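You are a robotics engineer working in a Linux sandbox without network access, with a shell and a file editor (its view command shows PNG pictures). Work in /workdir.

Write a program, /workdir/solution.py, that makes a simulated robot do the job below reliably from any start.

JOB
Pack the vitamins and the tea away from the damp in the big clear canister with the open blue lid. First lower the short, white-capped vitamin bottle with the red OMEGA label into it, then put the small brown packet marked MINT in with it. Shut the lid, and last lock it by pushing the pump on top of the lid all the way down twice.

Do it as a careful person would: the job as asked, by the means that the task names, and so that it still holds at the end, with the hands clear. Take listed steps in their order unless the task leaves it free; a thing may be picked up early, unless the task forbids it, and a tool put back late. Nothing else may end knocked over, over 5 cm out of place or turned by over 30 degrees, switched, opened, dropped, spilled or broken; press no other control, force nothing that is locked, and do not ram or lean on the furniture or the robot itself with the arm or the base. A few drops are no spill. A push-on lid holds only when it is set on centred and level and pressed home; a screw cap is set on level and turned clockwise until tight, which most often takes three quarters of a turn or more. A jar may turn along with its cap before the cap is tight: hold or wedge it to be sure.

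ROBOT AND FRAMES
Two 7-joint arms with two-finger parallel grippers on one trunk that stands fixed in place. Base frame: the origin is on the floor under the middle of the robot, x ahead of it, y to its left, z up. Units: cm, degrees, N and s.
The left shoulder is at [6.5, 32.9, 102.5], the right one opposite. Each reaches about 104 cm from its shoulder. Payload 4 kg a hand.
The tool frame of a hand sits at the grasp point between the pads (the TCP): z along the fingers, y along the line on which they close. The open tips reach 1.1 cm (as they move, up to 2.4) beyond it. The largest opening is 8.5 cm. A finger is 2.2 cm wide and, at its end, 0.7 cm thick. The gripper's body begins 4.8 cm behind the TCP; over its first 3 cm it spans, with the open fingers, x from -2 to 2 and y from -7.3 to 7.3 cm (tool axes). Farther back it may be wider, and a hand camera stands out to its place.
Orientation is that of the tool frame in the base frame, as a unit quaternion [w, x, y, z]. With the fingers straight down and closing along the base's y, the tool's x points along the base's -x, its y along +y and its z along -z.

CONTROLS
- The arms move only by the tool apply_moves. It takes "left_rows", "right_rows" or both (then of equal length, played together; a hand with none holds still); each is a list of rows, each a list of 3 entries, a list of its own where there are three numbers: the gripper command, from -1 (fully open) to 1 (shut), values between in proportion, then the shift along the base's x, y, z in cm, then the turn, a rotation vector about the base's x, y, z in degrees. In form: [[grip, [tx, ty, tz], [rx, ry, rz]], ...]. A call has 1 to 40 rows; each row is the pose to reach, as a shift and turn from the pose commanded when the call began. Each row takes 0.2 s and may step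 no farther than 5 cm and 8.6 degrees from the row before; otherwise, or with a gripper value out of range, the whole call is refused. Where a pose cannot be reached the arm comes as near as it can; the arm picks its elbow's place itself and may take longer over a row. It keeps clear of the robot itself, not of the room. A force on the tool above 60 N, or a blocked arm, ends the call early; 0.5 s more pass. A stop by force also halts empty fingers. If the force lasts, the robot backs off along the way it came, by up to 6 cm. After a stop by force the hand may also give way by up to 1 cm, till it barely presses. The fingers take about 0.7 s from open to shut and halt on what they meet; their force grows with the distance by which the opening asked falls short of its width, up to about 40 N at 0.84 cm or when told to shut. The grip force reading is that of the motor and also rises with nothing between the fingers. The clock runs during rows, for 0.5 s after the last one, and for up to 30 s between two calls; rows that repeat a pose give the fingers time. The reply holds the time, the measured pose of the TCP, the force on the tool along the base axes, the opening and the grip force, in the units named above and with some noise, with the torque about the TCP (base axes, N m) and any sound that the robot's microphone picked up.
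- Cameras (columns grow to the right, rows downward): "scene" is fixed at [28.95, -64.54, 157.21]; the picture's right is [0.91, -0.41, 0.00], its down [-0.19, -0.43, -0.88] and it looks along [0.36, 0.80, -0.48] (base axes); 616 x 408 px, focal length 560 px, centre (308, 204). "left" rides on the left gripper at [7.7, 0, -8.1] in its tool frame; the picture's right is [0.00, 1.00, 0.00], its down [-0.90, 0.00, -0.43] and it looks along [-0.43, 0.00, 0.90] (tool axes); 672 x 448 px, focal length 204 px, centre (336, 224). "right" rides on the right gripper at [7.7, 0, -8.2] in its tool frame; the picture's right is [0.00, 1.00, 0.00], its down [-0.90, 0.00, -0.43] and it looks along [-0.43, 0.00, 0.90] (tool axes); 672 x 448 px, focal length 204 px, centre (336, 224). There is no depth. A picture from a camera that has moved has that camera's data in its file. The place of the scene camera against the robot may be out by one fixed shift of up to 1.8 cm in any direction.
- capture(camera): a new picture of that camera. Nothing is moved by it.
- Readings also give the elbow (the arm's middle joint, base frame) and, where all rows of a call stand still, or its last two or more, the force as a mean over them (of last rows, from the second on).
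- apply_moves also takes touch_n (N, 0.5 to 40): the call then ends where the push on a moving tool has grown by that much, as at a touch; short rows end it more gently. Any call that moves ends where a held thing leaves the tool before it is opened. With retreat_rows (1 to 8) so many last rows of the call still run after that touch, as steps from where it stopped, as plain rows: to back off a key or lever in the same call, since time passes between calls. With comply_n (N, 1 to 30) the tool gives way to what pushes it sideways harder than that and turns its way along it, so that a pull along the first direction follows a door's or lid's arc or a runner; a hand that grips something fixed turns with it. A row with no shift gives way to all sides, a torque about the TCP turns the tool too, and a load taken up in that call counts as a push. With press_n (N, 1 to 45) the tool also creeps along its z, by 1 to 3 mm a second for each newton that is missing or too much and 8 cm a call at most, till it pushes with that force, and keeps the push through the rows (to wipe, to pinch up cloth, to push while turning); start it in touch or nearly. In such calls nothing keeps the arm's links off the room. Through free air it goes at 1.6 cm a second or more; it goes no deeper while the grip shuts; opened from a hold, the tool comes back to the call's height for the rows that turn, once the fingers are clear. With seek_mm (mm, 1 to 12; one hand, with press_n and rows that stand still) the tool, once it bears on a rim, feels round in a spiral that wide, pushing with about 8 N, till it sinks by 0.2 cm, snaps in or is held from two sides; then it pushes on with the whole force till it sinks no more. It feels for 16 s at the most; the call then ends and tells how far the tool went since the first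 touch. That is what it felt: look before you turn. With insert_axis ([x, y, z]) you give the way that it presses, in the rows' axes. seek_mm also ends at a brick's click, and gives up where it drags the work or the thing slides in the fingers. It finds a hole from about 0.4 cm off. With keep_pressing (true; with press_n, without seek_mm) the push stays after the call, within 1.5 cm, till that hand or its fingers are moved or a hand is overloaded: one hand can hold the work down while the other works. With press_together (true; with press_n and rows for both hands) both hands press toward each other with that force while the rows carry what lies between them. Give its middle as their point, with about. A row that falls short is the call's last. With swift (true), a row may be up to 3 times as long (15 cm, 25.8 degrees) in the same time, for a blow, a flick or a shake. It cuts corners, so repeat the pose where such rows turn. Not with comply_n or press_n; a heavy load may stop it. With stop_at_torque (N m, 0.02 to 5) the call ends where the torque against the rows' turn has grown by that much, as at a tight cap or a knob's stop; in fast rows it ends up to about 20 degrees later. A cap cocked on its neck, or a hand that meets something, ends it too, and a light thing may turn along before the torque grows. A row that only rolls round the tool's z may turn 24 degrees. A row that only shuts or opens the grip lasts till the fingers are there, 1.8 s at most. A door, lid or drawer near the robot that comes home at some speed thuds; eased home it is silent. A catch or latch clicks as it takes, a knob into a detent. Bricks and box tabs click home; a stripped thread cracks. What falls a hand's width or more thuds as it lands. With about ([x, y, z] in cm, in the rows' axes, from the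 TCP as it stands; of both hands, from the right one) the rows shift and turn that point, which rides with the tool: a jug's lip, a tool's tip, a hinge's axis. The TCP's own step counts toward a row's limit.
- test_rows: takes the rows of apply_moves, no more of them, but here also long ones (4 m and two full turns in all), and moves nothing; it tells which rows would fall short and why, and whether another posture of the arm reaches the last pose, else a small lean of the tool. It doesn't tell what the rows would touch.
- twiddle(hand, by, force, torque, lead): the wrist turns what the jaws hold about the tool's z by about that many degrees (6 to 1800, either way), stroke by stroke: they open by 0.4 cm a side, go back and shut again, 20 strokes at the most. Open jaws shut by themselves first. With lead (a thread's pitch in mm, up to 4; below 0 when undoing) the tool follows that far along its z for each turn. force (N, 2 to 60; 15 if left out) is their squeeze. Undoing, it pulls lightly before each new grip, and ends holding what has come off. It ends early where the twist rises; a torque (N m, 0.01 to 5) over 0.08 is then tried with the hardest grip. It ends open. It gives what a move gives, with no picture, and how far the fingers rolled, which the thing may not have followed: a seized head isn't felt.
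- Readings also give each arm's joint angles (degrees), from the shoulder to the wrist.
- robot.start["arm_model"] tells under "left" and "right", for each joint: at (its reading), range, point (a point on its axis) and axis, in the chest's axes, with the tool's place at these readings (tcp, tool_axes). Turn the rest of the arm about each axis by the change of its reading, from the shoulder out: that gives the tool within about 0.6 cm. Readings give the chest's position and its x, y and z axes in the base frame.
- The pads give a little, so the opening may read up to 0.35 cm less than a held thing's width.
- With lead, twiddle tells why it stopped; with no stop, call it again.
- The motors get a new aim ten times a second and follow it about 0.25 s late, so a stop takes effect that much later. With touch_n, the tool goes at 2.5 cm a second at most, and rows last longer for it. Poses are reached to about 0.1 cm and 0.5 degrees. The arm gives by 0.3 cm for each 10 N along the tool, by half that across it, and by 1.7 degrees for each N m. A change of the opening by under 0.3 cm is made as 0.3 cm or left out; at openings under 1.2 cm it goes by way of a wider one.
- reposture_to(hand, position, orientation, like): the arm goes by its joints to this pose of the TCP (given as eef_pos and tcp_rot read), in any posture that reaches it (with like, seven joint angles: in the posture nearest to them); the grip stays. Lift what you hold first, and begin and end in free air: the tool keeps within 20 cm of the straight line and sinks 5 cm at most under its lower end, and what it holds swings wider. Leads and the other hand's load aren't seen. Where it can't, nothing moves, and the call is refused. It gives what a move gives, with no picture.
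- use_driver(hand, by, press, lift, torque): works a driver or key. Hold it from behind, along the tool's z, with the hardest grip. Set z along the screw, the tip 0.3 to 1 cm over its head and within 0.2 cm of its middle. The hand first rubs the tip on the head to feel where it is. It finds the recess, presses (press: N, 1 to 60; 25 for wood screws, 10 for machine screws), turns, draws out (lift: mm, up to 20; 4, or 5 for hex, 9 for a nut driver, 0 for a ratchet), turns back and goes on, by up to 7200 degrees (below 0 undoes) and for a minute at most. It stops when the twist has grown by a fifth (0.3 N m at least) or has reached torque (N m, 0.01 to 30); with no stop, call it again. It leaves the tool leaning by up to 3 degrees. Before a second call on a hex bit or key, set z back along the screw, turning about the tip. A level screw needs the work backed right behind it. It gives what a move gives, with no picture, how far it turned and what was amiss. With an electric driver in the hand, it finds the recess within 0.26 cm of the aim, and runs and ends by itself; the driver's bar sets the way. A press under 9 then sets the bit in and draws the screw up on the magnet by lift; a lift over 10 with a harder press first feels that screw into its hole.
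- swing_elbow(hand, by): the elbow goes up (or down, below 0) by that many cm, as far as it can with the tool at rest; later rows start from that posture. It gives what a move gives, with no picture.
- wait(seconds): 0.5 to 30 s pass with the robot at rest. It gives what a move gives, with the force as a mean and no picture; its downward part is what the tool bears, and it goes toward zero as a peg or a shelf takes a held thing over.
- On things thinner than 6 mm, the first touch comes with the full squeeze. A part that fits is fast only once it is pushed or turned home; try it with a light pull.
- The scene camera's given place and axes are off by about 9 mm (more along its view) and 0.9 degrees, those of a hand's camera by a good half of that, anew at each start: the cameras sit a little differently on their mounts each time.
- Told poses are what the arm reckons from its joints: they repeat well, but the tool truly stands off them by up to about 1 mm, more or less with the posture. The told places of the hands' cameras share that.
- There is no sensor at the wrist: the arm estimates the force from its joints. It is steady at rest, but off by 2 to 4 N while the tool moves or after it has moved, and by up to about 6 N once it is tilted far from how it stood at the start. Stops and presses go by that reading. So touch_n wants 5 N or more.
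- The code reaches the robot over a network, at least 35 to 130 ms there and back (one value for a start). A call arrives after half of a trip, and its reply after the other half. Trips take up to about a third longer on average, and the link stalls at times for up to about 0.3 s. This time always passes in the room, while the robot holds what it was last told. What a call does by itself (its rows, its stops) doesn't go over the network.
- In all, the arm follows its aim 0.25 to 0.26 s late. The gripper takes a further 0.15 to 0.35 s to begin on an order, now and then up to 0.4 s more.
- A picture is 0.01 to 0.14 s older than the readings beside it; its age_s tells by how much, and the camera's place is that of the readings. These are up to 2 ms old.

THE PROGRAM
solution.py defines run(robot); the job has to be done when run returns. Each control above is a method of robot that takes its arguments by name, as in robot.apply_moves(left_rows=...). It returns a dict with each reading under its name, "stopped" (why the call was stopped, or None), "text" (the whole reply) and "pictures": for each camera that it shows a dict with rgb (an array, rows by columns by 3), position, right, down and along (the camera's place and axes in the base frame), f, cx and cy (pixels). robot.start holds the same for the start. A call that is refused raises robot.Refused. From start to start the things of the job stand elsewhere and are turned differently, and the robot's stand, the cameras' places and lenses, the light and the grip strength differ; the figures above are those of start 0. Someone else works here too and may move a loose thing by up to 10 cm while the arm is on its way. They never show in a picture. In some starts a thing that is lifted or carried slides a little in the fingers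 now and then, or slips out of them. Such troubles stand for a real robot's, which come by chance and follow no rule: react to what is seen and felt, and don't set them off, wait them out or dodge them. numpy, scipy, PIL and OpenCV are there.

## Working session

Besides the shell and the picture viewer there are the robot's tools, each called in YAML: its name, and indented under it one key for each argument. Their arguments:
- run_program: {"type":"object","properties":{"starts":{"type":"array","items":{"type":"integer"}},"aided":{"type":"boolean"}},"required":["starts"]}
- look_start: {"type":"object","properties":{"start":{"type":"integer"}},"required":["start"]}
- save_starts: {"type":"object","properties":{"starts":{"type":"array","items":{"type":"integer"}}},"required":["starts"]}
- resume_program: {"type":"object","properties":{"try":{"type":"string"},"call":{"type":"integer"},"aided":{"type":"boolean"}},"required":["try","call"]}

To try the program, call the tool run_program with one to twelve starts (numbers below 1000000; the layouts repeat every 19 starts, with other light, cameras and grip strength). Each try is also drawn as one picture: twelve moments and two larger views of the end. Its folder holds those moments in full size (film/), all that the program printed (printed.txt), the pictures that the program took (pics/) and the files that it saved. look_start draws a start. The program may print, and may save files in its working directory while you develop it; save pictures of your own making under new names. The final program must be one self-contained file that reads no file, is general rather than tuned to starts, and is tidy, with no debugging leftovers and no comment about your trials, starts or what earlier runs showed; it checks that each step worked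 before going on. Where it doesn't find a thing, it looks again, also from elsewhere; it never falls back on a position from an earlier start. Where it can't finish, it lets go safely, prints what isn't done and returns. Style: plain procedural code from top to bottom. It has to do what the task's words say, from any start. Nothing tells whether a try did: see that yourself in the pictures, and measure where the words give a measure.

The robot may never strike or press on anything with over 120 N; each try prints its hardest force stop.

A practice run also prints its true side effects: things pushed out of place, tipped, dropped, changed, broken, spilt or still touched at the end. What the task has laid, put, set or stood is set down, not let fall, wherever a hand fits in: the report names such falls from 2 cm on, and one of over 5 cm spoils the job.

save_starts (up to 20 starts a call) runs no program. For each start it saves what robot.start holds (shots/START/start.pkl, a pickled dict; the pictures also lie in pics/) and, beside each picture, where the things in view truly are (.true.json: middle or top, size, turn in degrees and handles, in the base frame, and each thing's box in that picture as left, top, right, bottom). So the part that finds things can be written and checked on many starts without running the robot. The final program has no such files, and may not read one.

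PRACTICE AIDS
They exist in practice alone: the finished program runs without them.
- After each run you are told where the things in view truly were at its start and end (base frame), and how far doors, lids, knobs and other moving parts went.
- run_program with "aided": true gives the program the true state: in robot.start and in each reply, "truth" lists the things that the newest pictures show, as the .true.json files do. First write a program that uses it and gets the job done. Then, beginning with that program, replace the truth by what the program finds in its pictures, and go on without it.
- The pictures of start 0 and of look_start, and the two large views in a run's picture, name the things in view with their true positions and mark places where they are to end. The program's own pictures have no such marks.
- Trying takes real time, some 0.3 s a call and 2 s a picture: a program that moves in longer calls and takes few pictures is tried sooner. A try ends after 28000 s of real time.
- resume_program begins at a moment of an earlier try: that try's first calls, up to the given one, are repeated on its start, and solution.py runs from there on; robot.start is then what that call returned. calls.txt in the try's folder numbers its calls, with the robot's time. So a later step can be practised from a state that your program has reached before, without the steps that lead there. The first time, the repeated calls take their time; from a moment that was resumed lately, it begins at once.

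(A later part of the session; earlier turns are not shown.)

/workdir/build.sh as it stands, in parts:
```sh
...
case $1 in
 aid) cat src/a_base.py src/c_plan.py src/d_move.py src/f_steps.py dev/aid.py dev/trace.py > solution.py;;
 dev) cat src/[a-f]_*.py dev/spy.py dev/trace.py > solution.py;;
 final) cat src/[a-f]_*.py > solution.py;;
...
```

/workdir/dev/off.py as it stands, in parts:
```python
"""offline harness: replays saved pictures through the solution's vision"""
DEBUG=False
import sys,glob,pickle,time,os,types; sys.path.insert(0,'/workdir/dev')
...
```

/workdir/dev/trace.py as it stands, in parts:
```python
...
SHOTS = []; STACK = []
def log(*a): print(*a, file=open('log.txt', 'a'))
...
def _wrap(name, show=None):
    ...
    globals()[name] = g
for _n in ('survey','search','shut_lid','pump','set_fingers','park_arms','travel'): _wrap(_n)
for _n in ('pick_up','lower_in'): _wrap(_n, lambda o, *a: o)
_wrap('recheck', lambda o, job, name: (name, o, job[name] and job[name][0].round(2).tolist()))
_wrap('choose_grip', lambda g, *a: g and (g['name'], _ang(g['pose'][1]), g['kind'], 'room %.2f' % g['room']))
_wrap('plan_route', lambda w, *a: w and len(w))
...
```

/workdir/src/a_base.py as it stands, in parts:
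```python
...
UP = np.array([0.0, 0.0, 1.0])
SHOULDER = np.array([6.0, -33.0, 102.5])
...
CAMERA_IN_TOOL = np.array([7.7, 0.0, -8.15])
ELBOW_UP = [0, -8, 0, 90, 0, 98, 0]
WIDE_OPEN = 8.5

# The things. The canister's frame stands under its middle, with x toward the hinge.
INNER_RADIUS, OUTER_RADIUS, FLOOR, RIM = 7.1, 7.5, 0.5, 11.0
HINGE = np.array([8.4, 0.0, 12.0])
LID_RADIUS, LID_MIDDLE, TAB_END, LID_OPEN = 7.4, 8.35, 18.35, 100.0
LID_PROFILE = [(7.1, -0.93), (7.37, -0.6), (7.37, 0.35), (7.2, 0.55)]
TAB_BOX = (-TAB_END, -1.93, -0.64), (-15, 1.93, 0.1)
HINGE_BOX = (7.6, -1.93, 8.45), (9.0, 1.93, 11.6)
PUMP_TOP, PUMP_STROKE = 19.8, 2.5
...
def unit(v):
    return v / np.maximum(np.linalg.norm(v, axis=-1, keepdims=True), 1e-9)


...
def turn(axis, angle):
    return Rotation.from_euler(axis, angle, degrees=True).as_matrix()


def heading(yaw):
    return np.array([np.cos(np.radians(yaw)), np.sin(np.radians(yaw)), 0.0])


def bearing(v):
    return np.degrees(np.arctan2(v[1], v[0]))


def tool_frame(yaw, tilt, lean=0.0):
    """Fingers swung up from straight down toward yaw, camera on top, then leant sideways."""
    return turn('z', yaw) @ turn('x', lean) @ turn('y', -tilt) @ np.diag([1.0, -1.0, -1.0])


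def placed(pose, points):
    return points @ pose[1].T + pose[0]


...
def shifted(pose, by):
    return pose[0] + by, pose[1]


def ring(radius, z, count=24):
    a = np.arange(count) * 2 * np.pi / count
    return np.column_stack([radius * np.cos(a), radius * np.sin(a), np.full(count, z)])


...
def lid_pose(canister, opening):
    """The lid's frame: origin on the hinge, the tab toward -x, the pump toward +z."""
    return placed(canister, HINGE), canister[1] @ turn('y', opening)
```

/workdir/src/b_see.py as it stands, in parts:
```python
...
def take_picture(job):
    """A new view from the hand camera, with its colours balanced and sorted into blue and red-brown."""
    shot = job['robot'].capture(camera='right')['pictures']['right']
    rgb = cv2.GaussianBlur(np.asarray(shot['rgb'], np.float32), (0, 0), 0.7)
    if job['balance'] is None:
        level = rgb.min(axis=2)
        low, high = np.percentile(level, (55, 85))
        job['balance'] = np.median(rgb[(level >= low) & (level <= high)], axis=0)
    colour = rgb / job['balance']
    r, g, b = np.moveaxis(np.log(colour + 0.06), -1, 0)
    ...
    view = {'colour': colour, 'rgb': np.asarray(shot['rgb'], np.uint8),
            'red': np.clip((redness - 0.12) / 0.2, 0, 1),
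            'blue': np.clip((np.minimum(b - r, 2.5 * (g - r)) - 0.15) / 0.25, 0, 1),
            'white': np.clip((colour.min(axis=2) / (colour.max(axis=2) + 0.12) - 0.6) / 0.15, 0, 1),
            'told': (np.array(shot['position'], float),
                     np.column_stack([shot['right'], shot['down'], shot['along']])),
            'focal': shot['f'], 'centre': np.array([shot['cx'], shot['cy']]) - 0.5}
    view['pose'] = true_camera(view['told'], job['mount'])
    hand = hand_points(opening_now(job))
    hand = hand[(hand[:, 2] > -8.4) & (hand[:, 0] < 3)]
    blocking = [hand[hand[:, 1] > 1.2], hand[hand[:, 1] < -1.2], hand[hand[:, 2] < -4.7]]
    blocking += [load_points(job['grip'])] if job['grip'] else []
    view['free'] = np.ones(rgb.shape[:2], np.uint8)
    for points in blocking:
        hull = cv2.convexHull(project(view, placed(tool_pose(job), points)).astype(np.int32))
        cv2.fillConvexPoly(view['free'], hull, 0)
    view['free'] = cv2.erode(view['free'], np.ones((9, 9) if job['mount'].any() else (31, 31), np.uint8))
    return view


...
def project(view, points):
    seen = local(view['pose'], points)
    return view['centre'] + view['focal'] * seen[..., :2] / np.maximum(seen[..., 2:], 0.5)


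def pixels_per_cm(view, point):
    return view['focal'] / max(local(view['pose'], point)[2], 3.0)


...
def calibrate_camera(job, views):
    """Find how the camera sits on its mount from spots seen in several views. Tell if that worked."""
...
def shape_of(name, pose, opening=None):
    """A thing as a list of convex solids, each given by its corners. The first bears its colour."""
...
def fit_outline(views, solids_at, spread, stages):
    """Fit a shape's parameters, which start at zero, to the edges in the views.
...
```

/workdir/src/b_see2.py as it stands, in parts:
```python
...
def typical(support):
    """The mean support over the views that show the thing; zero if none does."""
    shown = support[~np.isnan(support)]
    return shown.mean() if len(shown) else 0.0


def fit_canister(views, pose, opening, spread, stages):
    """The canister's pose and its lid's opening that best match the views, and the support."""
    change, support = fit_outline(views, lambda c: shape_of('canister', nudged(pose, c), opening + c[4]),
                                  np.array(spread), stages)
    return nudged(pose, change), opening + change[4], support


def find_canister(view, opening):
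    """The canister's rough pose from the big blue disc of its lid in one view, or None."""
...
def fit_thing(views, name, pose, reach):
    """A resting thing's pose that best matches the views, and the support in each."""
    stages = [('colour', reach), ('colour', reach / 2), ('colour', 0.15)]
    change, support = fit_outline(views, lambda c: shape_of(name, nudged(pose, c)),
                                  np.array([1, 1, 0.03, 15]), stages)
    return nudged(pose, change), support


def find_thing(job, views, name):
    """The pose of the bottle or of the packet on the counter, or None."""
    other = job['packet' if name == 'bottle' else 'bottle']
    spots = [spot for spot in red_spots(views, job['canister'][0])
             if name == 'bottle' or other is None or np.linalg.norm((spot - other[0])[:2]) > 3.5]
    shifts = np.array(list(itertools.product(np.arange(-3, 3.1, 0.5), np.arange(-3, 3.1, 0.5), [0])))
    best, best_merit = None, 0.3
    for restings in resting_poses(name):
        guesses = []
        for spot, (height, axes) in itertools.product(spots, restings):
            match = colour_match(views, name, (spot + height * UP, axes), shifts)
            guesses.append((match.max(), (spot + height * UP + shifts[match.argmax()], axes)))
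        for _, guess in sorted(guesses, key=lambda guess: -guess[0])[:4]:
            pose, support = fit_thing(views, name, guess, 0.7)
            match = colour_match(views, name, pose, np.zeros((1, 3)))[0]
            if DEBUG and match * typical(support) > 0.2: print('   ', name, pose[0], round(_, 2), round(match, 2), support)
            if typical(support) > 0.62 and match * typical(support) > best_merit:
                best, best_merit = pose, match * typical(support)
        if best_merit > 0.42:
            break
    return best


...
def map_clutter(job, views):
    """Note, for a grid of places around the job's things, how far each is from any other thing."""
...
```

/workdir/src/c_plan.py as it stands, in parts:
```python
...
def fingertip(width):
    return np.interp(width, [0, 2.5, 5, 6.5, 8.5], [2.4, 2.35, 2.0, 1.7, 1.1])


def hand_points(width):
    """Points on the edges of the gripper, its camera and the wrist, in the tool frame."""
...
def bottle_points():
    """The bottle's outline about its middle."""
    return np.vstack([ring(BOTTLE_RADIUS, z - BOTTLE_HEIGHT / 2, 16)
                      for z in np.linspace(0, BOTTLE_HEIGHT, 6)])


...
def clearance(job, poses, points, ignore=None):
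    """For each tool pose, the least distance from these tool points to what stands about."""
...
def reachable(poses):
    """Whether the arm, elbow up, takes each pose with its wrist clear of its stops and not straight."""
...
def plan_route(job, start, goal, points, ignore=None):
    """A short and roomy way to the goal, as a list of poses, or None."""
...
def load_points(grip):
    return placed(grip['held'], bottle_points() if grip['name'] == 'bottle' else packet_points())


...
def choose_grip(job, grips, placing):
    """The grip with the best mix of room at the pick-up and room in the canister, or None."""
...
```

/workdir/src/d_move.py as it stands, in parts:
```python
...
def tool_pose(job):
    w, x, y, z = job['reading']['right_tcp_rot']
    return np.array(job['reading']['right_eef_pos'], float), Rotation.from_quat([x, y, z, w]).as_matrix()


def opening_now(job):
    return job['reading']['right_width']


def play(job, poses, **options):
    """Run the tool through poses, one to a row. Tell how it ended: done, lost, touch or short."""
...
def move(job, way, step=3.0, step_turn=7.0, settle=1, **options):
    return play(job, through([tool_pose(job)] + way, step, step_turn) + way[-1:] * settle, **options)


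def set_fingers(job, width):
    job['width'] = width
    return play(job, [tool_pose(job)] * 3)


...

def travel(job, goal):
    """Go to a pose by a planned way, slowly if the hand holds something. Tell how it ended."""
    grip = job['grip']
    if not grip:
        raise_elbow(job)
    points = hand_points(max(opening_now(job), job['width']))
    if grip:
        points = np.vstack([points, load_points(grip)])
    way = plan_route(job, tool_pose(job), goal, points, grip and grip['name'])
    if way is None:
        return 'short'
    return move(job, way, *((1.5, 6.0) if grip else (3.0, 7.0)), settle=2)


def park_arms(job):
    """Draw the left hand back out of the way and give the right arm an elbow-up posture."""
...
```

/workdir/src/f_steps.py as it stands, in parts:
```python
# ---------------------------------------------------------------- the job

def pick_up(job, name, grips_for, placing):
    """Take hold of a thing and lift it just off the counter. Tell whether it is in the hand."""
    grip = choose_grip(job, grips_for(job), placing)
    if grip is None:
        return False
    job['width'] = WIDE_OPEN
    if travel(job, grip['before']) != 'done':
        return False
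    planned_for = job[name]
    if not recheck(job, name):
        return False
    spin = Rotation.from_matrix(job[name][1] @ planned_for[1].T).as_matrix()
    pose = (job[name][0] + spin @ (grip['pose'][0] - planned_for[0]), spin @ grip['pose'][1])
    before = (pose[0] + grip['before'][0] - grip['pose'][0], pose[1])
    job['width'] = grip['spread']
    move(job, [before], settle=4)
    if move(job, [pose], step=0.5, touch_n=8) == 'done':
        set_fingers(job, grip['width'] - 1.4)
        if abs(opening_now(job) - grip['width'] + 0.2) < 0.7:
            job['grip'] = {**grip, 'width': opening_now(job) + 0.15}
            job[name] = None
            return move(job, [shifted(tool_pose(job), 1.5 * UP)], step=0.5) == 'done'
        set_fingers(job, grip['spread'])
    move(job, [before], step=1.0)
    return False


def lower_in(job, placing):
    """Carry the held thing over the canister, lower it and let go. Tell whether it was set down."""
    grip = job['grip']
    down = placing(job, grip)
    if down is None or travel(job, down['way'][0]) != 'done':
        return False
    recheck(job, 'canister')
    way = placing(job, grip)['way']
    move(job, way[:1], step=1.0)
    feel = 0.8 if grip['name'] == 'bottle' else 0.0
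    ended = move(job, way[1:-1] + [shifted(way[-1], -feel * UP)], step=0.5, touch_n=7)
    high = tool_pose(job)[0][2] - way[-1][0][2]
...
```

View /workdir/v/a.png

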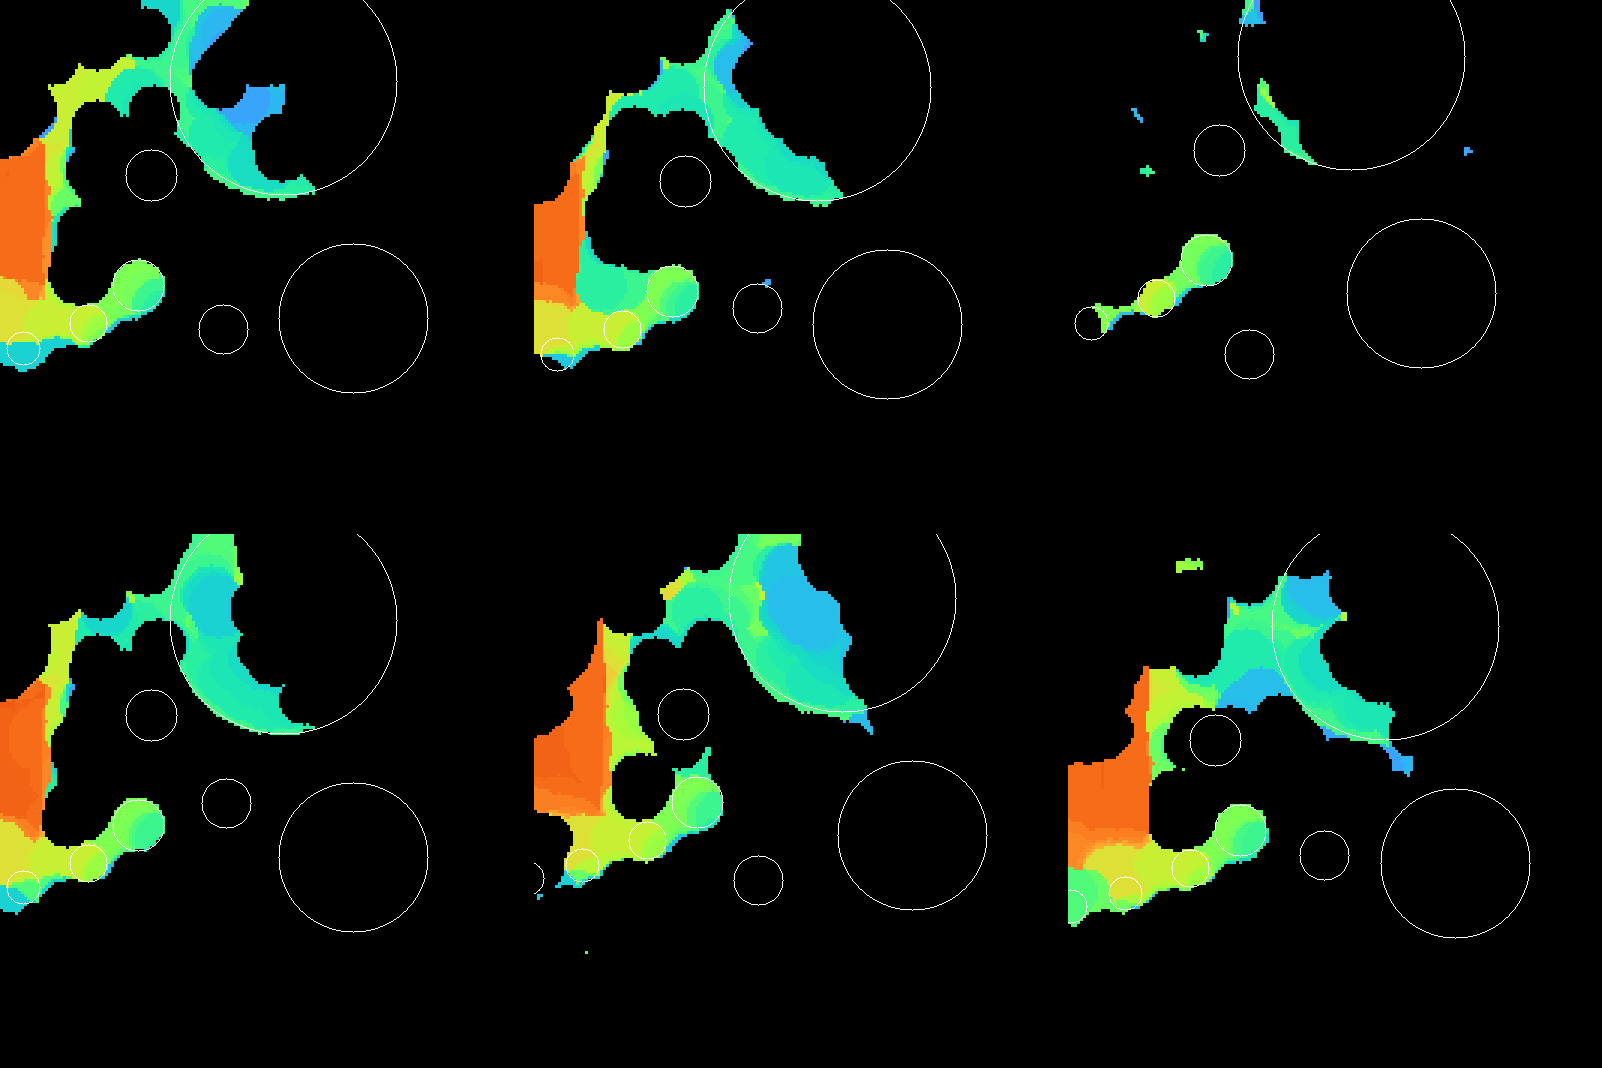

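```bash
cd /workdir; python3 - <<'E'
p='src/b_see.py'; s=open(p).read()
a=s.index("    hand = hand_points(opening_now(job))"); b=s.index("    view['free'] = cv2.erode")
s=s[:a]+'''    view['free'] = np.ones(rgb.shape[:2], np.uint8)
    hand = hand_points(opening_now(job))
    hand = hand[(hand[:, 2] > -8.4) & (hand[:, 0] < 3)]
    for part in (hand[:, 1] > 1.2, hand[:, 1] < -1.2, hand[:, 2] < -4.7):
        pixels = project(view, placed(tool_pose(job), hand[part]))
        cv2.fillConvexPoly(view['free'], cv2.convexHull(pixels.astype(np.int32)), 0)
'''+s[b:]
s=s.replace('''"""A new view from the hand camera, with its colours balanced and sorted into blue and red-brown."""''','''"""A new view from the hand camera, its colours balanced and sorted into blue, white and red-brown."""''')
open(p,'w').write(s)

p='src/d_move.py'; s=open(p).read()
s=s.replace('''    way = plan_route(job, tool_pose(job), goal, points, grip and grip['name'])
''','''    way = plan_route(job, tool_pose(job), goal, points, grip and grip['name']) if job['canister'] else [goal]
''')
open(p,'w').write(s)

p='src/a_base.py'; s=open(p).read()
s=s.replace("WIDE_OPEN = 8.5\n","""WIDE_OPEN = 8.5

# Where to look from: the camera's place, and the tool's yaw and tilt.
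OVERVIEWS = [((32, -9, 131), 15, 60), ((30, -22, 132), -15, 60), ((28, -4, 134), 40, 55)]
ROUND_CANISTER = [((-18, -6, 36), 30, 50), ((-10, -8, 33), 10, 35), ((-4, -3, 33), 70, 35),
                  ((-6, 8, 35), 50, 30), ((-16, 8, 36), 0, 50), ((-10, 17, 37), -15, 42)]
OVER_THING = [((-9, 4, 35), 10, 35), ((-1, 2, 35), 30, 35), ((0, -6, 36), 55, 35)]
""")
open(p,'w').write(s)

open('src/e_look.py','w').write('''

# ---------------------------------------------------------------- looking about

def look_from(job, base, places):
    """Views from camera places about a point, each drawn in toward the shoulder as far as need be."""
    views = []
    for eye, yaw, tilt in places:
        frame = tool_frame(yaw, tilt)
        inward = heading(bearing(SHOULDER - base - eye))
        poses = [(base + eye - frame @ CAMERA_IN_TOOL + pull * inward + rise * UP, frame)
                 for pull, rise in ((0, 0), (2, 0), (0, 3), (4, 0), (6, 0), (4, 4), (9, 0), (12, 0))]
        fits = reachable(poses)
        if job['canister']:
            fits &= clearance(job, poses, moving_points(job, WIDE_OPEN)) > 2
        if fits.any() and travel(job, poses[fits.argmax()]) == 'done':
            if not job['grip'] and job['width'] < WIDE_OPEN:
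                set_fingers(job, WIDE_OPEN)
            views.append(take_picture(job))
    return views


def locate_canister(job):
    """Find the canister from afar, then measure it from all round. Give the views taken."""
    for place in OVERVIEWS:
        views = look_from(job, np.zeros(3), [place])
        rough = views and find_canister(views[0], job['opening'])
        if not rough:
            continue
        job['canister'] = rough
        views += look_from(job, rough[0], ROUND_CANISTER)
        if not job['mount'].any() and not calibrate_camera(job, views):
            continue
        pose, opening, support = fit_canister(views, rough, job['opening'], (3, 3, 3, 10, 3),
                                              [('blue', 2.5), ('blue', 1), ('colour', 0.4), ('colour', 0.2)])
        if typical(support) > 0.7 and typical(support[-2:]) > 0.6:
            job['canister'], job['opening'] = pose, opening
            return views
    raise RuntimeError('the canister with the open blue lid was not found')


def survey(job, names):
    """Find the canister, the named things and all that stands near them."""
    views = locate_canister(job)
    for name in names:
        job[name] = find_thing(job, views, name)
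    for name in names:
        views += look_from(job, job[name][0] * (1, 1, 0) + job['canister'][0] * UP if job[name] else
                           job['canister'][0] + (0, 12, 0), OVER_THING)
    for name in names:
        job[name] = find_thing(job, views, name)
    map_clutter(job, views)


def still_there(job, name, view):
    """Fine-tune a resting thing's pose from a close view. Tell whether it is about where it was."""
    pose, support = fit_thing([view], name, job[name], 0.6)
    if typical(support) < 0.6 or np.linalg.norm(pose[0] - job[name][0]) > 1.0:
        return False
    job[name] = pose
    return True


def canister_still_there(job, view):
    """Whether the part of the lid that a view shows lies where it should."""
    pose, _, support = fit_canister([view], job['canister'], job['opening'], (0.5, 0.5, 0.02, 1, 0.3),
                                    [('blue', 0.8), ('colour', 0.3)])
    return typical(support) > 0.6 and np.linalg.norm(pose[0] - job['canister'][0]) < 0.4


def check_load(job, view):
    """Allow for the held thing having slid or swung between the pads."""
    grip, tool = job['grip'], tool_pose(job)

    def held_at(change):
        swing = turn('y', change[2])
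        return swing @ grip['held'][0] + (change[0], 0, change[1]), swing @ grip['held'][1]

    def solids_at(change):
        middle, axes = held_at(change)
        return shape_of(grip['name'], (placed(tool, middle), tool[1] @ axes))

    change, support = fit_outline([view], solids_at, np.array([0.5, 0.5, 6]),
                                  [('colour', 0.8), ('colour', 0.4), ('colour', 0.2)])
    if DEBUG: log('    load', change, support)
    if typical(support) > 0.7 and (abs(change) > (0.3, 0.4, 6)).any():
        grip['held'] = held_at(change)


def area_inside(job, view, name):
    """The red-brown area, in square cm, that a view shows through the canister's mouth."""
    mouth = np.zeros_like(view['free'])
    shapes = [(placed(job['canister'], ring(INNER_RADIUS, RIM)), 1)]
    if name == 'packet':
        shapes.append((placed(job['bottle'], 1.1 * bottle_points()), 0))
    for points, value in shapes:
        cv2.fillConvexPoly(mouth, cv2.convexHull(project(view, points).astype(np.int32)), value)
    room = np.zeros_like(mouth)
    low = np.vstack([ring(INNER_RADIUS, z) for z in (FLOOR, 5.5)])
    cv2.fillConvexPoly(room, cv2.convexHull(project(view, placed(job['canister'], low)).astype(np.int32)), 1)
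    return (view['red'] * mouth * room * view['free']).sum() / pixels_per_cm(view, job['canister'][0] + 3 * UP) ** 2
''')

p='src/d_move.py'; s=open(p).read()
s=s.replace('''def travel(job, goal):''','''def moving_points(job, width):
    """Points on the hand, with its load if it has one or else with the fingers at this width."""
    grip = job['grip']
    return np.vstack([hand_points(grip['width']), load_points(grip)]) if grip else hand_points(width)


def travel(job, goal):''')
s=s.replace('''    points = hand_points(max(opening_now(job), job['width']))
    if grip:
        points = np.vstack([points, load_points(grip)])
''','''    points = moving_points(job, max(opening_now(job), job['width']))
''')
open(p,'w').write(s)

open('src/f_steps.py','w').write('''

# ---------------------------------------------------------------- the job

def pick_up(job, name, grips_for, placing):
    """Take hold of a thing and lift it just off the counter. Tell whether it is in the hand."""
    grip = choose_grip(job, grips_for(job), placing)
    if grip is None:
        return False
    job['width'] = WIDE_OPEN
    planned_for = job[name]
    if travel(job, grip['before']) != 'done' or not still_there(job, name, take_picture(job)):
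        return False
    spin = job[name][1] @ planned_for[1].T if name == 'packet' else np.eye(3)
    pose = (job[name][0] + spin @ (grip['pose'][0] - planned_for[0]), spin @ grip['pose'][1])
    before = shifted(pose, grip['before'][0] - grip['pose'][0])
    job['width'] = grip['spread']
    if move(job, [before], settle=4) == 'done' and move(job, [pose], step=0.5, touch_n=8) == 'done':
        set_fingers(job, grip['width'] - 1.4)
        if abs(opening_now(job) - grip['width'] + 0.2) < 0.7:
            job['grip'] = {**grip, 'pose': pose, 'width': opening_now(job) + 0.15}
            job[name] = None
            return move(job, [shifted(tool_pose(job), 1.5 * UP)], step=0.5) == 'done'
        set_fingers(job, grip['spread'])
    move(job, [before], step=1.0)
    return False


def lower_in(job, placing):
    """Carry the held thing over the canister, lower it and let go. Tell whether it was set down."""
    grip = job['grip']
    down = placing(job, grip)
    if down is None or travel(job, down['way'][0]) != 'done':
        return False
    view = take_picture(job)
    check_load(job, view)
    down = placing(job, grip)
    if down is None or not canister_still_there(job, view) or move(job, down['way'][:1], step=1.0) != 'done':
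        return False
    way = down['way']
    feel = 0.8 if grip['name'] == 'bottle' else 0.0
    ended = move(job, way[1:-1] + [shifted(way[-1], -feel * UP)], step=0.5, touch_n=7)
    here = tool_pose(job)
    arrived = ended != 'lost' and here[0][2] < way[-1][0][2] + 2.0
    if arrived:
        job['grip'] = None
        job[grip['name']] = placed(here, grip['held'][0]), here[1] @ grip['held'][1]
        set_fingers(job, grip['width'] + 0.5)
    move(job, way[:1] + [pose for pose in way[1:] if pose[0][2] > here[0][2] + 0.5] if False else
         [pose for pose in way[:0:-1] if pose[0][2] > here[0][2] + 0.5] + way[:1], step=1.0)
    return arrived


def pack(job, name, grips_for, placing, names):
    """Bring a thing into the canister, looking anew whenever a step fails."""
    for attempt in range(5):
        if (job['grip'] or job[name] and pick_up(job, name, grips_for, placing)) and lower_in(job, placing):
            view = take_picture(job)
            if DEBUG: log('    inside', name, area_inside(job, view, name), still_there(dict(job), name, view), canister_still_there(job, view))
            return
        if job['grip']:
            locate_canister(job)
        else:
            survey(job, names)
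            if job[name] and np.linalg.norm((job[name][0] - job['canister'][0])[:2]) < INNER_RADIUS:
                return
    raise RuntimeError(f'the {name} could not be brought into the canister')


def cage_pose(job, opening, back=0.0):
    """The tool from the right with a finger on each side of the lid's tab, camera toward the hinge."""
    lid = lid_pose(job['canister'], opening)
    fingers = job['canister'][1] @ heading(70)
    inward = unit(lid[1][:, 0] - fingers * (lid[1][:, 0] @ fingers))
    spot = placed(lid, np.array([0.65 - TAB_END, 0, -0.2])) - fingers * (1.6 + back)
    return spot, np.column_stack([inward, np.cross(fingers, inward), fingers])


def shut_lid(job):
    job['width'] = 3.0
    if travel(job, cage_pose(job, job['opening'], 8)) != 'done':
        raise RuntimeError('no way to the lid')
    view = take_picture(job)
    if DEBUG: log('    lid', canister_still_there(job, view))
    move(job, [cage_pose(job, job['opening'])], step=0.5, touch_n=8)
    angles = np.r_[np.arange(job['opening'], 15, -3), np.arange(15, 8, -1), np.arange(8, -1.1, -0.35)]
    play(job, [cage_pose(job, angle) for angle in angles])
    job['opening'] = 0
    move(job, [cage_pose(job, -1, 8)], step=1.0)
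    take_picture(job)


def pump(job):
    job['width'] = 0.0
    frame = tool_frame(35, 18)
    knob = job['canister'][0] + PUMP_TOP * UP - frame @ (-1.0, 0, fingertip(0))
    travel(job, (knob + 8 * UP, frame))
    take_picture(job)
    for stroke in range(2):
        move(job, [(knob + 1.0 * UP, frame)], step=1.0)
        move(job, [(knob - (PUMP_STROKE + 1.0) * UP, frame)], step=0.4, settle=2)
        for push in range(2):
            play(job, [shifted(tool_pose(job), -0.5 * UP)] * 2)
        move(job, [(knob + 4 * UP, frame)], step=1.0, settle=3)
    move(job, [(knob + (-8, -4, 10), frame)])
    take_picture(job)


def run(robot):
    job = {'robot': robot, 'reading': robot.start, 'width': WIDE_OPEN, 'grip': None,
           'balance': None, 'mount': np.zeros(6), 'clutter': None,
           'canister': None, 'opening': LID_OPEN, 'bottle': None, 'packet': None}
    try:
        park_arms(job)
        survey(job, ['bottle', 'packet'])
        pack(job, 'bottle', bottle_grips, bottle_placing, ['bottle', 'packet'])
        pack(job, 'packet', packet_grips, packet_placing, ['packet'])
        shut_lid(job)
        pump(job)
    except RuntimeError as trouble:
        print('Not done:', trouble)
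''')
s=open('src/f_steps.py').read()
s=s.replace('''    move(job, way[:1] + [pose for pose in way[1:] if pose[0][2] > here[0][2] + 0.5] if False else
         [pose for pose in way[:0:-1] if pose[0][2] > here[0][2] + 0.5] + way[:1], step=1.0)
''','''    move(job, [pose for pose in way[:0:-1] if pose[0][2] > here[0][2] + 0.5] + way[:1], step=1.0)
''')
open('src/f_steps.py','w').write(s)
open('dev/spy.py','w').write('''
# ---- spy
DEBUG = True
_tp = take_picture
class _Cam:
    def __init__(s, r): s.r = r
    def capture(s, camera):
        s.out = s.r.capture(camera=camera); return s.out
def take_picture(job):
    r = job['robot']; c = job['robot'] = _Cam(r)
    try: v = _tp(job)
    finally: job['robot'] = r
    pic = dict(c.out['pictures']['right'])
    pic.update(truth=c.out.get('truth'), pose=tool_pose(job), width=opening_now(job), cam='right', tag='/'.join(STACK), held=job['grip'] and (job['grip']['name'], job['grip']['held']),
               state={k: job[k] for k in ('canister', 'opening', 'bottle', 'packet', 'mount')})
    SHOTS.append(pic); log('    picture', len(SHOTS) - 1)
    return v
''')
s=open('dev/trace.py').read()
s=s.replace("for _n in ('survey','search','shut_lid','pump','set_fingers','park_arms','travel'): _wrap(_n)","""for _n in ('shut_lid','pump','set_fingers','park_arms','travel','locate_canister','put_back'): _wrap(_n)
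def _p(p): return p and (p[0].round(2).tolist(), round(bearing(p[1][:,0])), round(float(p[1][2,2]),2))
_wrap('survey', lambda o, job, *a: [_p(job[k]) for k in ('canister','bottle','packet')] + [round(job['opening'],1), job['mount'].round(2)])
_wrap('still_there', lambda o, job, name, v: (name, o, _p(job[name])))
_wrap('fit_canister', lambda o, views, *a: (_p(o[0]), round(o[1],1), o[2]))""")
s=s.replace("_wrap('recheck', lambda o, job, name: (name, o, job[name] and job[name][0].round(2).tolist()))\n","")
open('dev/trace.py','w').write(s)
s=open('src/b_see2.py').read()
s=s.replace("if DEBUG and match * typical(support) > 0.2: print('   ', name","if DEBUG and match * typical(support) > best_merit + 0.02: log('   ', name")
open('src/b_see2.py','w').write(s)
E
sed -i 's/^DEBUG=False/DEBUG=False; log=print/' dev/off.py; mv src/b_see2.py src/b_zfind.py; ./build.sh dev
```

```text
1126 solution.py
```

run_program:
  starts: [57,58,67]

```text
start 57: the program ran to its end; ended at 257 s after 171 calls; force stops 0; side effects: none; picture: runs/013_start57/film.png
truly, at the start (base frame, cm): vitamin bottle middle [76.8, 20.9, 96.2], turned 94.0 degrees; vacuum canister top [64.5, -3.0, 91.5], turned -90.0 degrees; mint packet middle [65.3, 10.1, 92.2], turned -19.0 degrees; vacuum canister lid middle [74.5, -3.0, 111.5], turned to 100.0 degrees (shut 0.0, open 100.0); vacuum canister pump middle [81.6, -3.0, 110.0], slid to -0.0 (shut 0.0, open 2.5); vitamin bottle middle [60.2, 35.5, 97.5], turned -40.0 degrees; throat spray bottle middle [61.5, 30.0, 98.2], turned -40.0 degrees; fridge magnet middle [54.1, 55.5, 105.0], turned -90.0 degrees; fridge magnet middle [54.1, 58.0, 120.6], turned -90.0 degrees; vitamin bottle middle [64.0, 23.5, 97.7], turned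 -40.0 degrees; fridge magnet middle [54.1, 61.1, 115.4], turned -90.0 degrees; hob power key middle [65.1, -34.8, 91.6], slid to -0.0 (shut 0.0, open 0.2); fridge magnet middle [54.1, 63.6, 105.0], turned -90.0 degrees; hob minus key middle [65.1, -38.8, 91.6], slid to -0.0 (shut 0.0, open 0.2); fridge magnet middle [54.1, 53.8, 89.0], turned -90.0 degrees; hob plus key middle [65.1, -42.8, 91.6], slid to -0.0 (shut 0.0, open 0.2)
truly, at the end (base frame, cm): vitamin bottle middle [76.8, 20.9, 96.2], turned 94.0 degrees; vacuum canister top [64.5, -3.0, 91.5], turned -90.0 degrees; mint packet middle [65.3, 10.1, 92.2], turned -19.0 degrees; vacuum canister lid middle [74.5, -3.0, 111.5], turned to 100.0 degrees (shut 0.0, open 100.0); vacuum canister pump middle [81.6, -3.0, 110.0], slid to -0.0 (shut 0.0, open 2.5); vacuum canister middle [65.3, -3.0, 96.9], turned -90.0 degrees; vitamin bottle middle [67.8, 18.5, 96.5], turned -40.0 degrees; vitamin bottle middle [64.0, 23.5, 97.7], turned -40.0 degrees; bunch of bananas middle [88.5, 3.9, 96.6], turned -27.0 degrees; steel bowl middle [88.2, 4.1, 96.1], turned -91.0 degrees; throat spray bottle middle [61.5, 30.0, 98.2], turned -40.0 degrees; herbal tea box middle [86.5, 22.5, 97.7], turned -10.0 degrees; fridge magnet middle [54.1, 61.1, 115.4], turned -90.0 degrees; cork trivet middle [90.0, 1.5, 91.4], turned -90.0 degrees; fridge magnet middle [54.1, 55.5, 105.0], turned -90.0 degrees; medicine case middle [79.5, 32.5, 100.5], turned 0.0 degrees
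truly, parts that move: vacuum canister lid turns from 0 (shut) to 100 (open) degrees: 100 at the start, 100 to 100 on the way, 100 at the end; vacuum canister pump slides from 0 (shut) to 25 (open) mm: -0 at the start, -0 to -0 on the way, -0 at the end; hob power key slides from 0 (shut) to 2 (open) mm: -0 at the start, -0 to -0 on the way, -0 at the end; hob minus key slides from 0 (shut) to 2 (open) mm: -0 at the start, -0 to -0 on the way, -0 at the end; hob plus key slides from 0 (shut) to 2 (open) mm: -0 at the start, -0 to -0 on the way, -0 at the end; hob one zone key slides from 0 (shut) to 2 (open) mm: -0 at the start, -0 to -0 on the way, -0 at the end; fridge door turns from 0 (shut) to 112 (open) degrees: 0 at the start, 0 to 0 on the way, 0 at the end; soda maker seal slides from 0 (shut) to 12 (open) mm: 0 at the start, 0 to 0 on the way, 0 at the end
Not done: the bottle could not be brought into the canister

start 58: the program ran to its end; ended at 171 s after 76 calls; force stops 0; side effects: none; picture: runs/013_start58/film.png
truly, at the start (base frame, cm): vitamin bottle middle [78.8, 12.2, 96.2], turned -40.0 degrees; vacuum canister top [64.5, -8.0, 91.5], turned -90.0 degrees; mint packet middle [63.4, 5.0, 92.2], turned -106.0 degrees; vacuum canister lid middle [74.5, -8.0, 111.5], turned to 100.0 degrees (shut 0.0, open 100.0); vacuum canister pump middle [81.6, -8.0, 110.0], slid to -0.0 (shut 0.0, open 2.5); fridge magnet middle [54.1, 50.5, 105.0], turned -90.0 degrees; fridge magnet middle [54.1, 53.0, 120.6], turned -90.0 degrees; vitamin bottle middle [60.2, 30.5, 97.5], turned -40.0 degrees; fridge magnet middle [54.1, 56.1, 115.4], turned -90.0 degrees; throat spray bottle middle [61.5, 25.0, 98.2], turned -40.0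 degrees; fridge magnet middle [54.1, 58.6, 105.0], turned -90.0 degrees; fridge magnet middle [54.1, 59.9, 121.2], turned -90.0 degrees; fridge magnet middle [54.1, 48.8, 89.0], turned -90.0 degrees; vitamin bottle middle [64.0, 18.5, 97.7], turned -40.0 degrees; fridge magnet middle [54.1, 63.3, 113.8], turned -90.0 degrees; fridge magnet middle [54.1, 60.4, 97.0], turned -90.0 degrees
truly, at the end (base frame, cm): vitamin bottle middle [63.8, -4.2, 96.6], turned 40.0 degrees; vacuum canister top [64.5, -8.1, 91.5], turned -90.0 degrees; mint packet middle [64.7, -9.3, 92.6], turned -170.0 degrees; vacuum canister lid middle [64.2, -8.1, 103.1], turned to -0.0 degrees (shut 0.0, open 100.0); vacuum canister pump middle [64.5, -8.1, 110.3], slid to -0.0 (shut 0.0, open 2.5); vacuum canister air release key middle [64.6, -12.6, 103.6], slid to -0.0 (shut 0.0, open 0.2); vacuum canister middle [65.3, -8.1, 96.9], turned -90.0 degrees; fridge magnet middle [54.1, 50.5, 105.0], turned -90.0 degrees; fridge magnet middle [54.1, 63.3, 113.8], turned -90.0 degrees; fridge magnet middle [54.1, 58.6, 105.0], turned -90.0 degrees; fridge magnet middle [54.1, 65.4, 105.0], turned -90.0 degrees; fridge magnet middle [54.1, 69.9, 113.1], turned -90.0 degrees; vitamin bottle middle [67.8, 13.5, 96.5], turned -40.0 degrees; fridge magnet middle [54.1, 60.4, 97.0], turned -90.0 degrees; vitamin bottle middle [64.0, 18.5, 97.7], turned -40.0 degrees; fridge door middle [57.6, 66.6, 125.2], turned to 0.0 degrees (shut 0.0, open 112.0)
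truly, parts that move: vacuum canister lid turns from 0 (shut) to 100 (open) degrees: 100 at the start, -0 to 100 on the way, -0 at the end; vacuum canister pump slides from 0 (shut) to 25 (open) mm: -0 at the start, -0 to 25 on the way, -0 at the end; hob power key slides from 0 (shut) to 2 (open) mm: -0 at the start, -0 to -0 on the way, -0 at the end; hob minus key slides from 0 (shut) to 2 (open) mm: -0 at the start, -0 to -0 on the way, -0 at the end; hob plus key slides from 0 (shut) to 2 (open) mm: -0 at the start, -0 to -0 on the way, -0 at the end; soda maker seal slides from 0 (shut) to 12 (open) mm: 0 at the start, 0 to 0 on the way, 0 at the end; corner unit drawer slides from 0 (shut) to 450 (open) mm: 0 at the start, 0 to 0 on the way, 0 at the end; vacuum canister air release key slides from 0 (shut) to 2 (open) mm: -0 at the start, -0 to -0 on the way, -0 at the end

start 67: the program ran to its end; ended at 226 s after 114 calls; force stops 0; side effects: none; picture: runs/013_start67/film.png
truly, at the start (base frame, cm): vitamin bottle middle [71.6, 9.9, 96.2], turned 91.0 degrees; vacuum canister top [59.5, -13.0, 91.5], turned -90.0 degrees; mint packet middle [55.0, 2.4, 92.2], turned 95.0 degrees; vacuum canister lid middle [69.5, -13.0, 111.5], turned to 100.0 degrees (shut 0.0, open 100.0); vacuum canister pump middle [76.6, -13.0, 110.0], slid to -0.0 (shut 0.0, open 2.5); fridge magnet middle [49.1, 45.5, 105.0], turned -90.0 degrees; fridge magnet middle [49.1, 48.0, 120.6], turned -90.0 degrees; fridge magnet middle [49.1, 51.1, 115.4], turned -90.0 degrees; fridge magnet middle [49.1, 53.6, 105.0], turned -90.0 degrees; vitamin bottle middle [55.2, 25.5, 97.5], turned -40.0 degrees; fridge magnet middle [49.1, 58.3, 113.8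], turned -90.0 degrees; throat spray bottle middle [56.5, 20.0, 98.2], turned -40.0 degrees; fridge magnet middle [49.1, 43.8, 89.0], turned -90.0 degrees; fridge magnet middle [49.1, 55.4, 97.0], turned -90.0 degrees; fridge magnet middle [49.1, 60.4, 105.0], turned -90.0 degrees; fridge magnet middle [49.1, 50.8, 89.9], turned -90.0 degrees
truly, at the end (base frame, cm): vacuum canister top [59.5, -13.0, 91.5], turned -90.0 degrees; mint packet middle [59.8, -14.9, 92.6], turned 10.0 degrees; vacuum canister lid middle [59.2, -13.0, 103.1], turned to 0.0 degrees (shut 0.0, open 100.0); vacuum canister pump middle [59.5, -13.0, 110.3], slid to -0.0 (shut 0.0, open 2.5); vacuum canister air release key middle [59.5, -17.5, 103.6], slid to -0.0 (shut 0.0, open 0.2); fridge magnet middle [49.1, 51.1, 115.4], turned -90.0 degrees; vacuum canister middle [60.2, -13.0, 96.9], turned -90.0 degrees; fridge magnet middle [49.1, 58.3, 113.8], turned -90.0 degrees; fridge magnet middle [49.1, 53.6, 105.0], turned -90.0 degrees; fridge magnet middle [49.1, 45.5, 105.0], turned -90.0 degrees; fridge magnet middle [49.1, 64.9, 113.1], turned -90.0 degrees; fridge magnet middle [49.1, 60.4, 105.0], turned -90.0 degrees; fridge magnet middle [49.1, 55.4, 97.0], turned -90.0 degrees; fridge door middle [52.6, 61.6, 125.2], turned to 0.0 degrees (shut 0.0, open 112.0); fridge magnet middle [49.1, 64.2, 97.1], turned -90.0 degrees; vitamin bottle middle [62.8, 8.5, 96.5], turned -40.0 degrees
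truly, parts that move: vacuum canister lid turns from 0 (shut) to 100 (open) degrees: 100 at the start, -0 to 100 on the way, 0 at the end; vacuum canister pump slides from 0 (shut) to 25 (open) mm: -0 at the start, -0 to 25 on the way, -0 at the end; hob power key slides from 0 (shut) to 2 (open) mm: -0 at the start, -0 to -0 on the way, -0 at the end; hob minus key slides from 0 (shut) to 2 (open) mm: -0 at the start, -0 to -0 on the way, -0 at the end; fridge door turns from 0 (shut) to 112 (open) degrees: 0 at the start, 0 to 0 on the way, 0 at the end; soda maker seal slides from 0 (shut) to 12 (open) mm: 0 at the start, 0 to 0 on the way, 0 at the end; corner unit drawer slides from 0 (shut) to 450 (open) mm: 0 at the start, 0 to 0 on the way, 0 at the end; vacuum canister air release key slides from 0 (shut) to 2 (open) mm: -0 at the start, -0 to -0 on the way, -0 at the end
```

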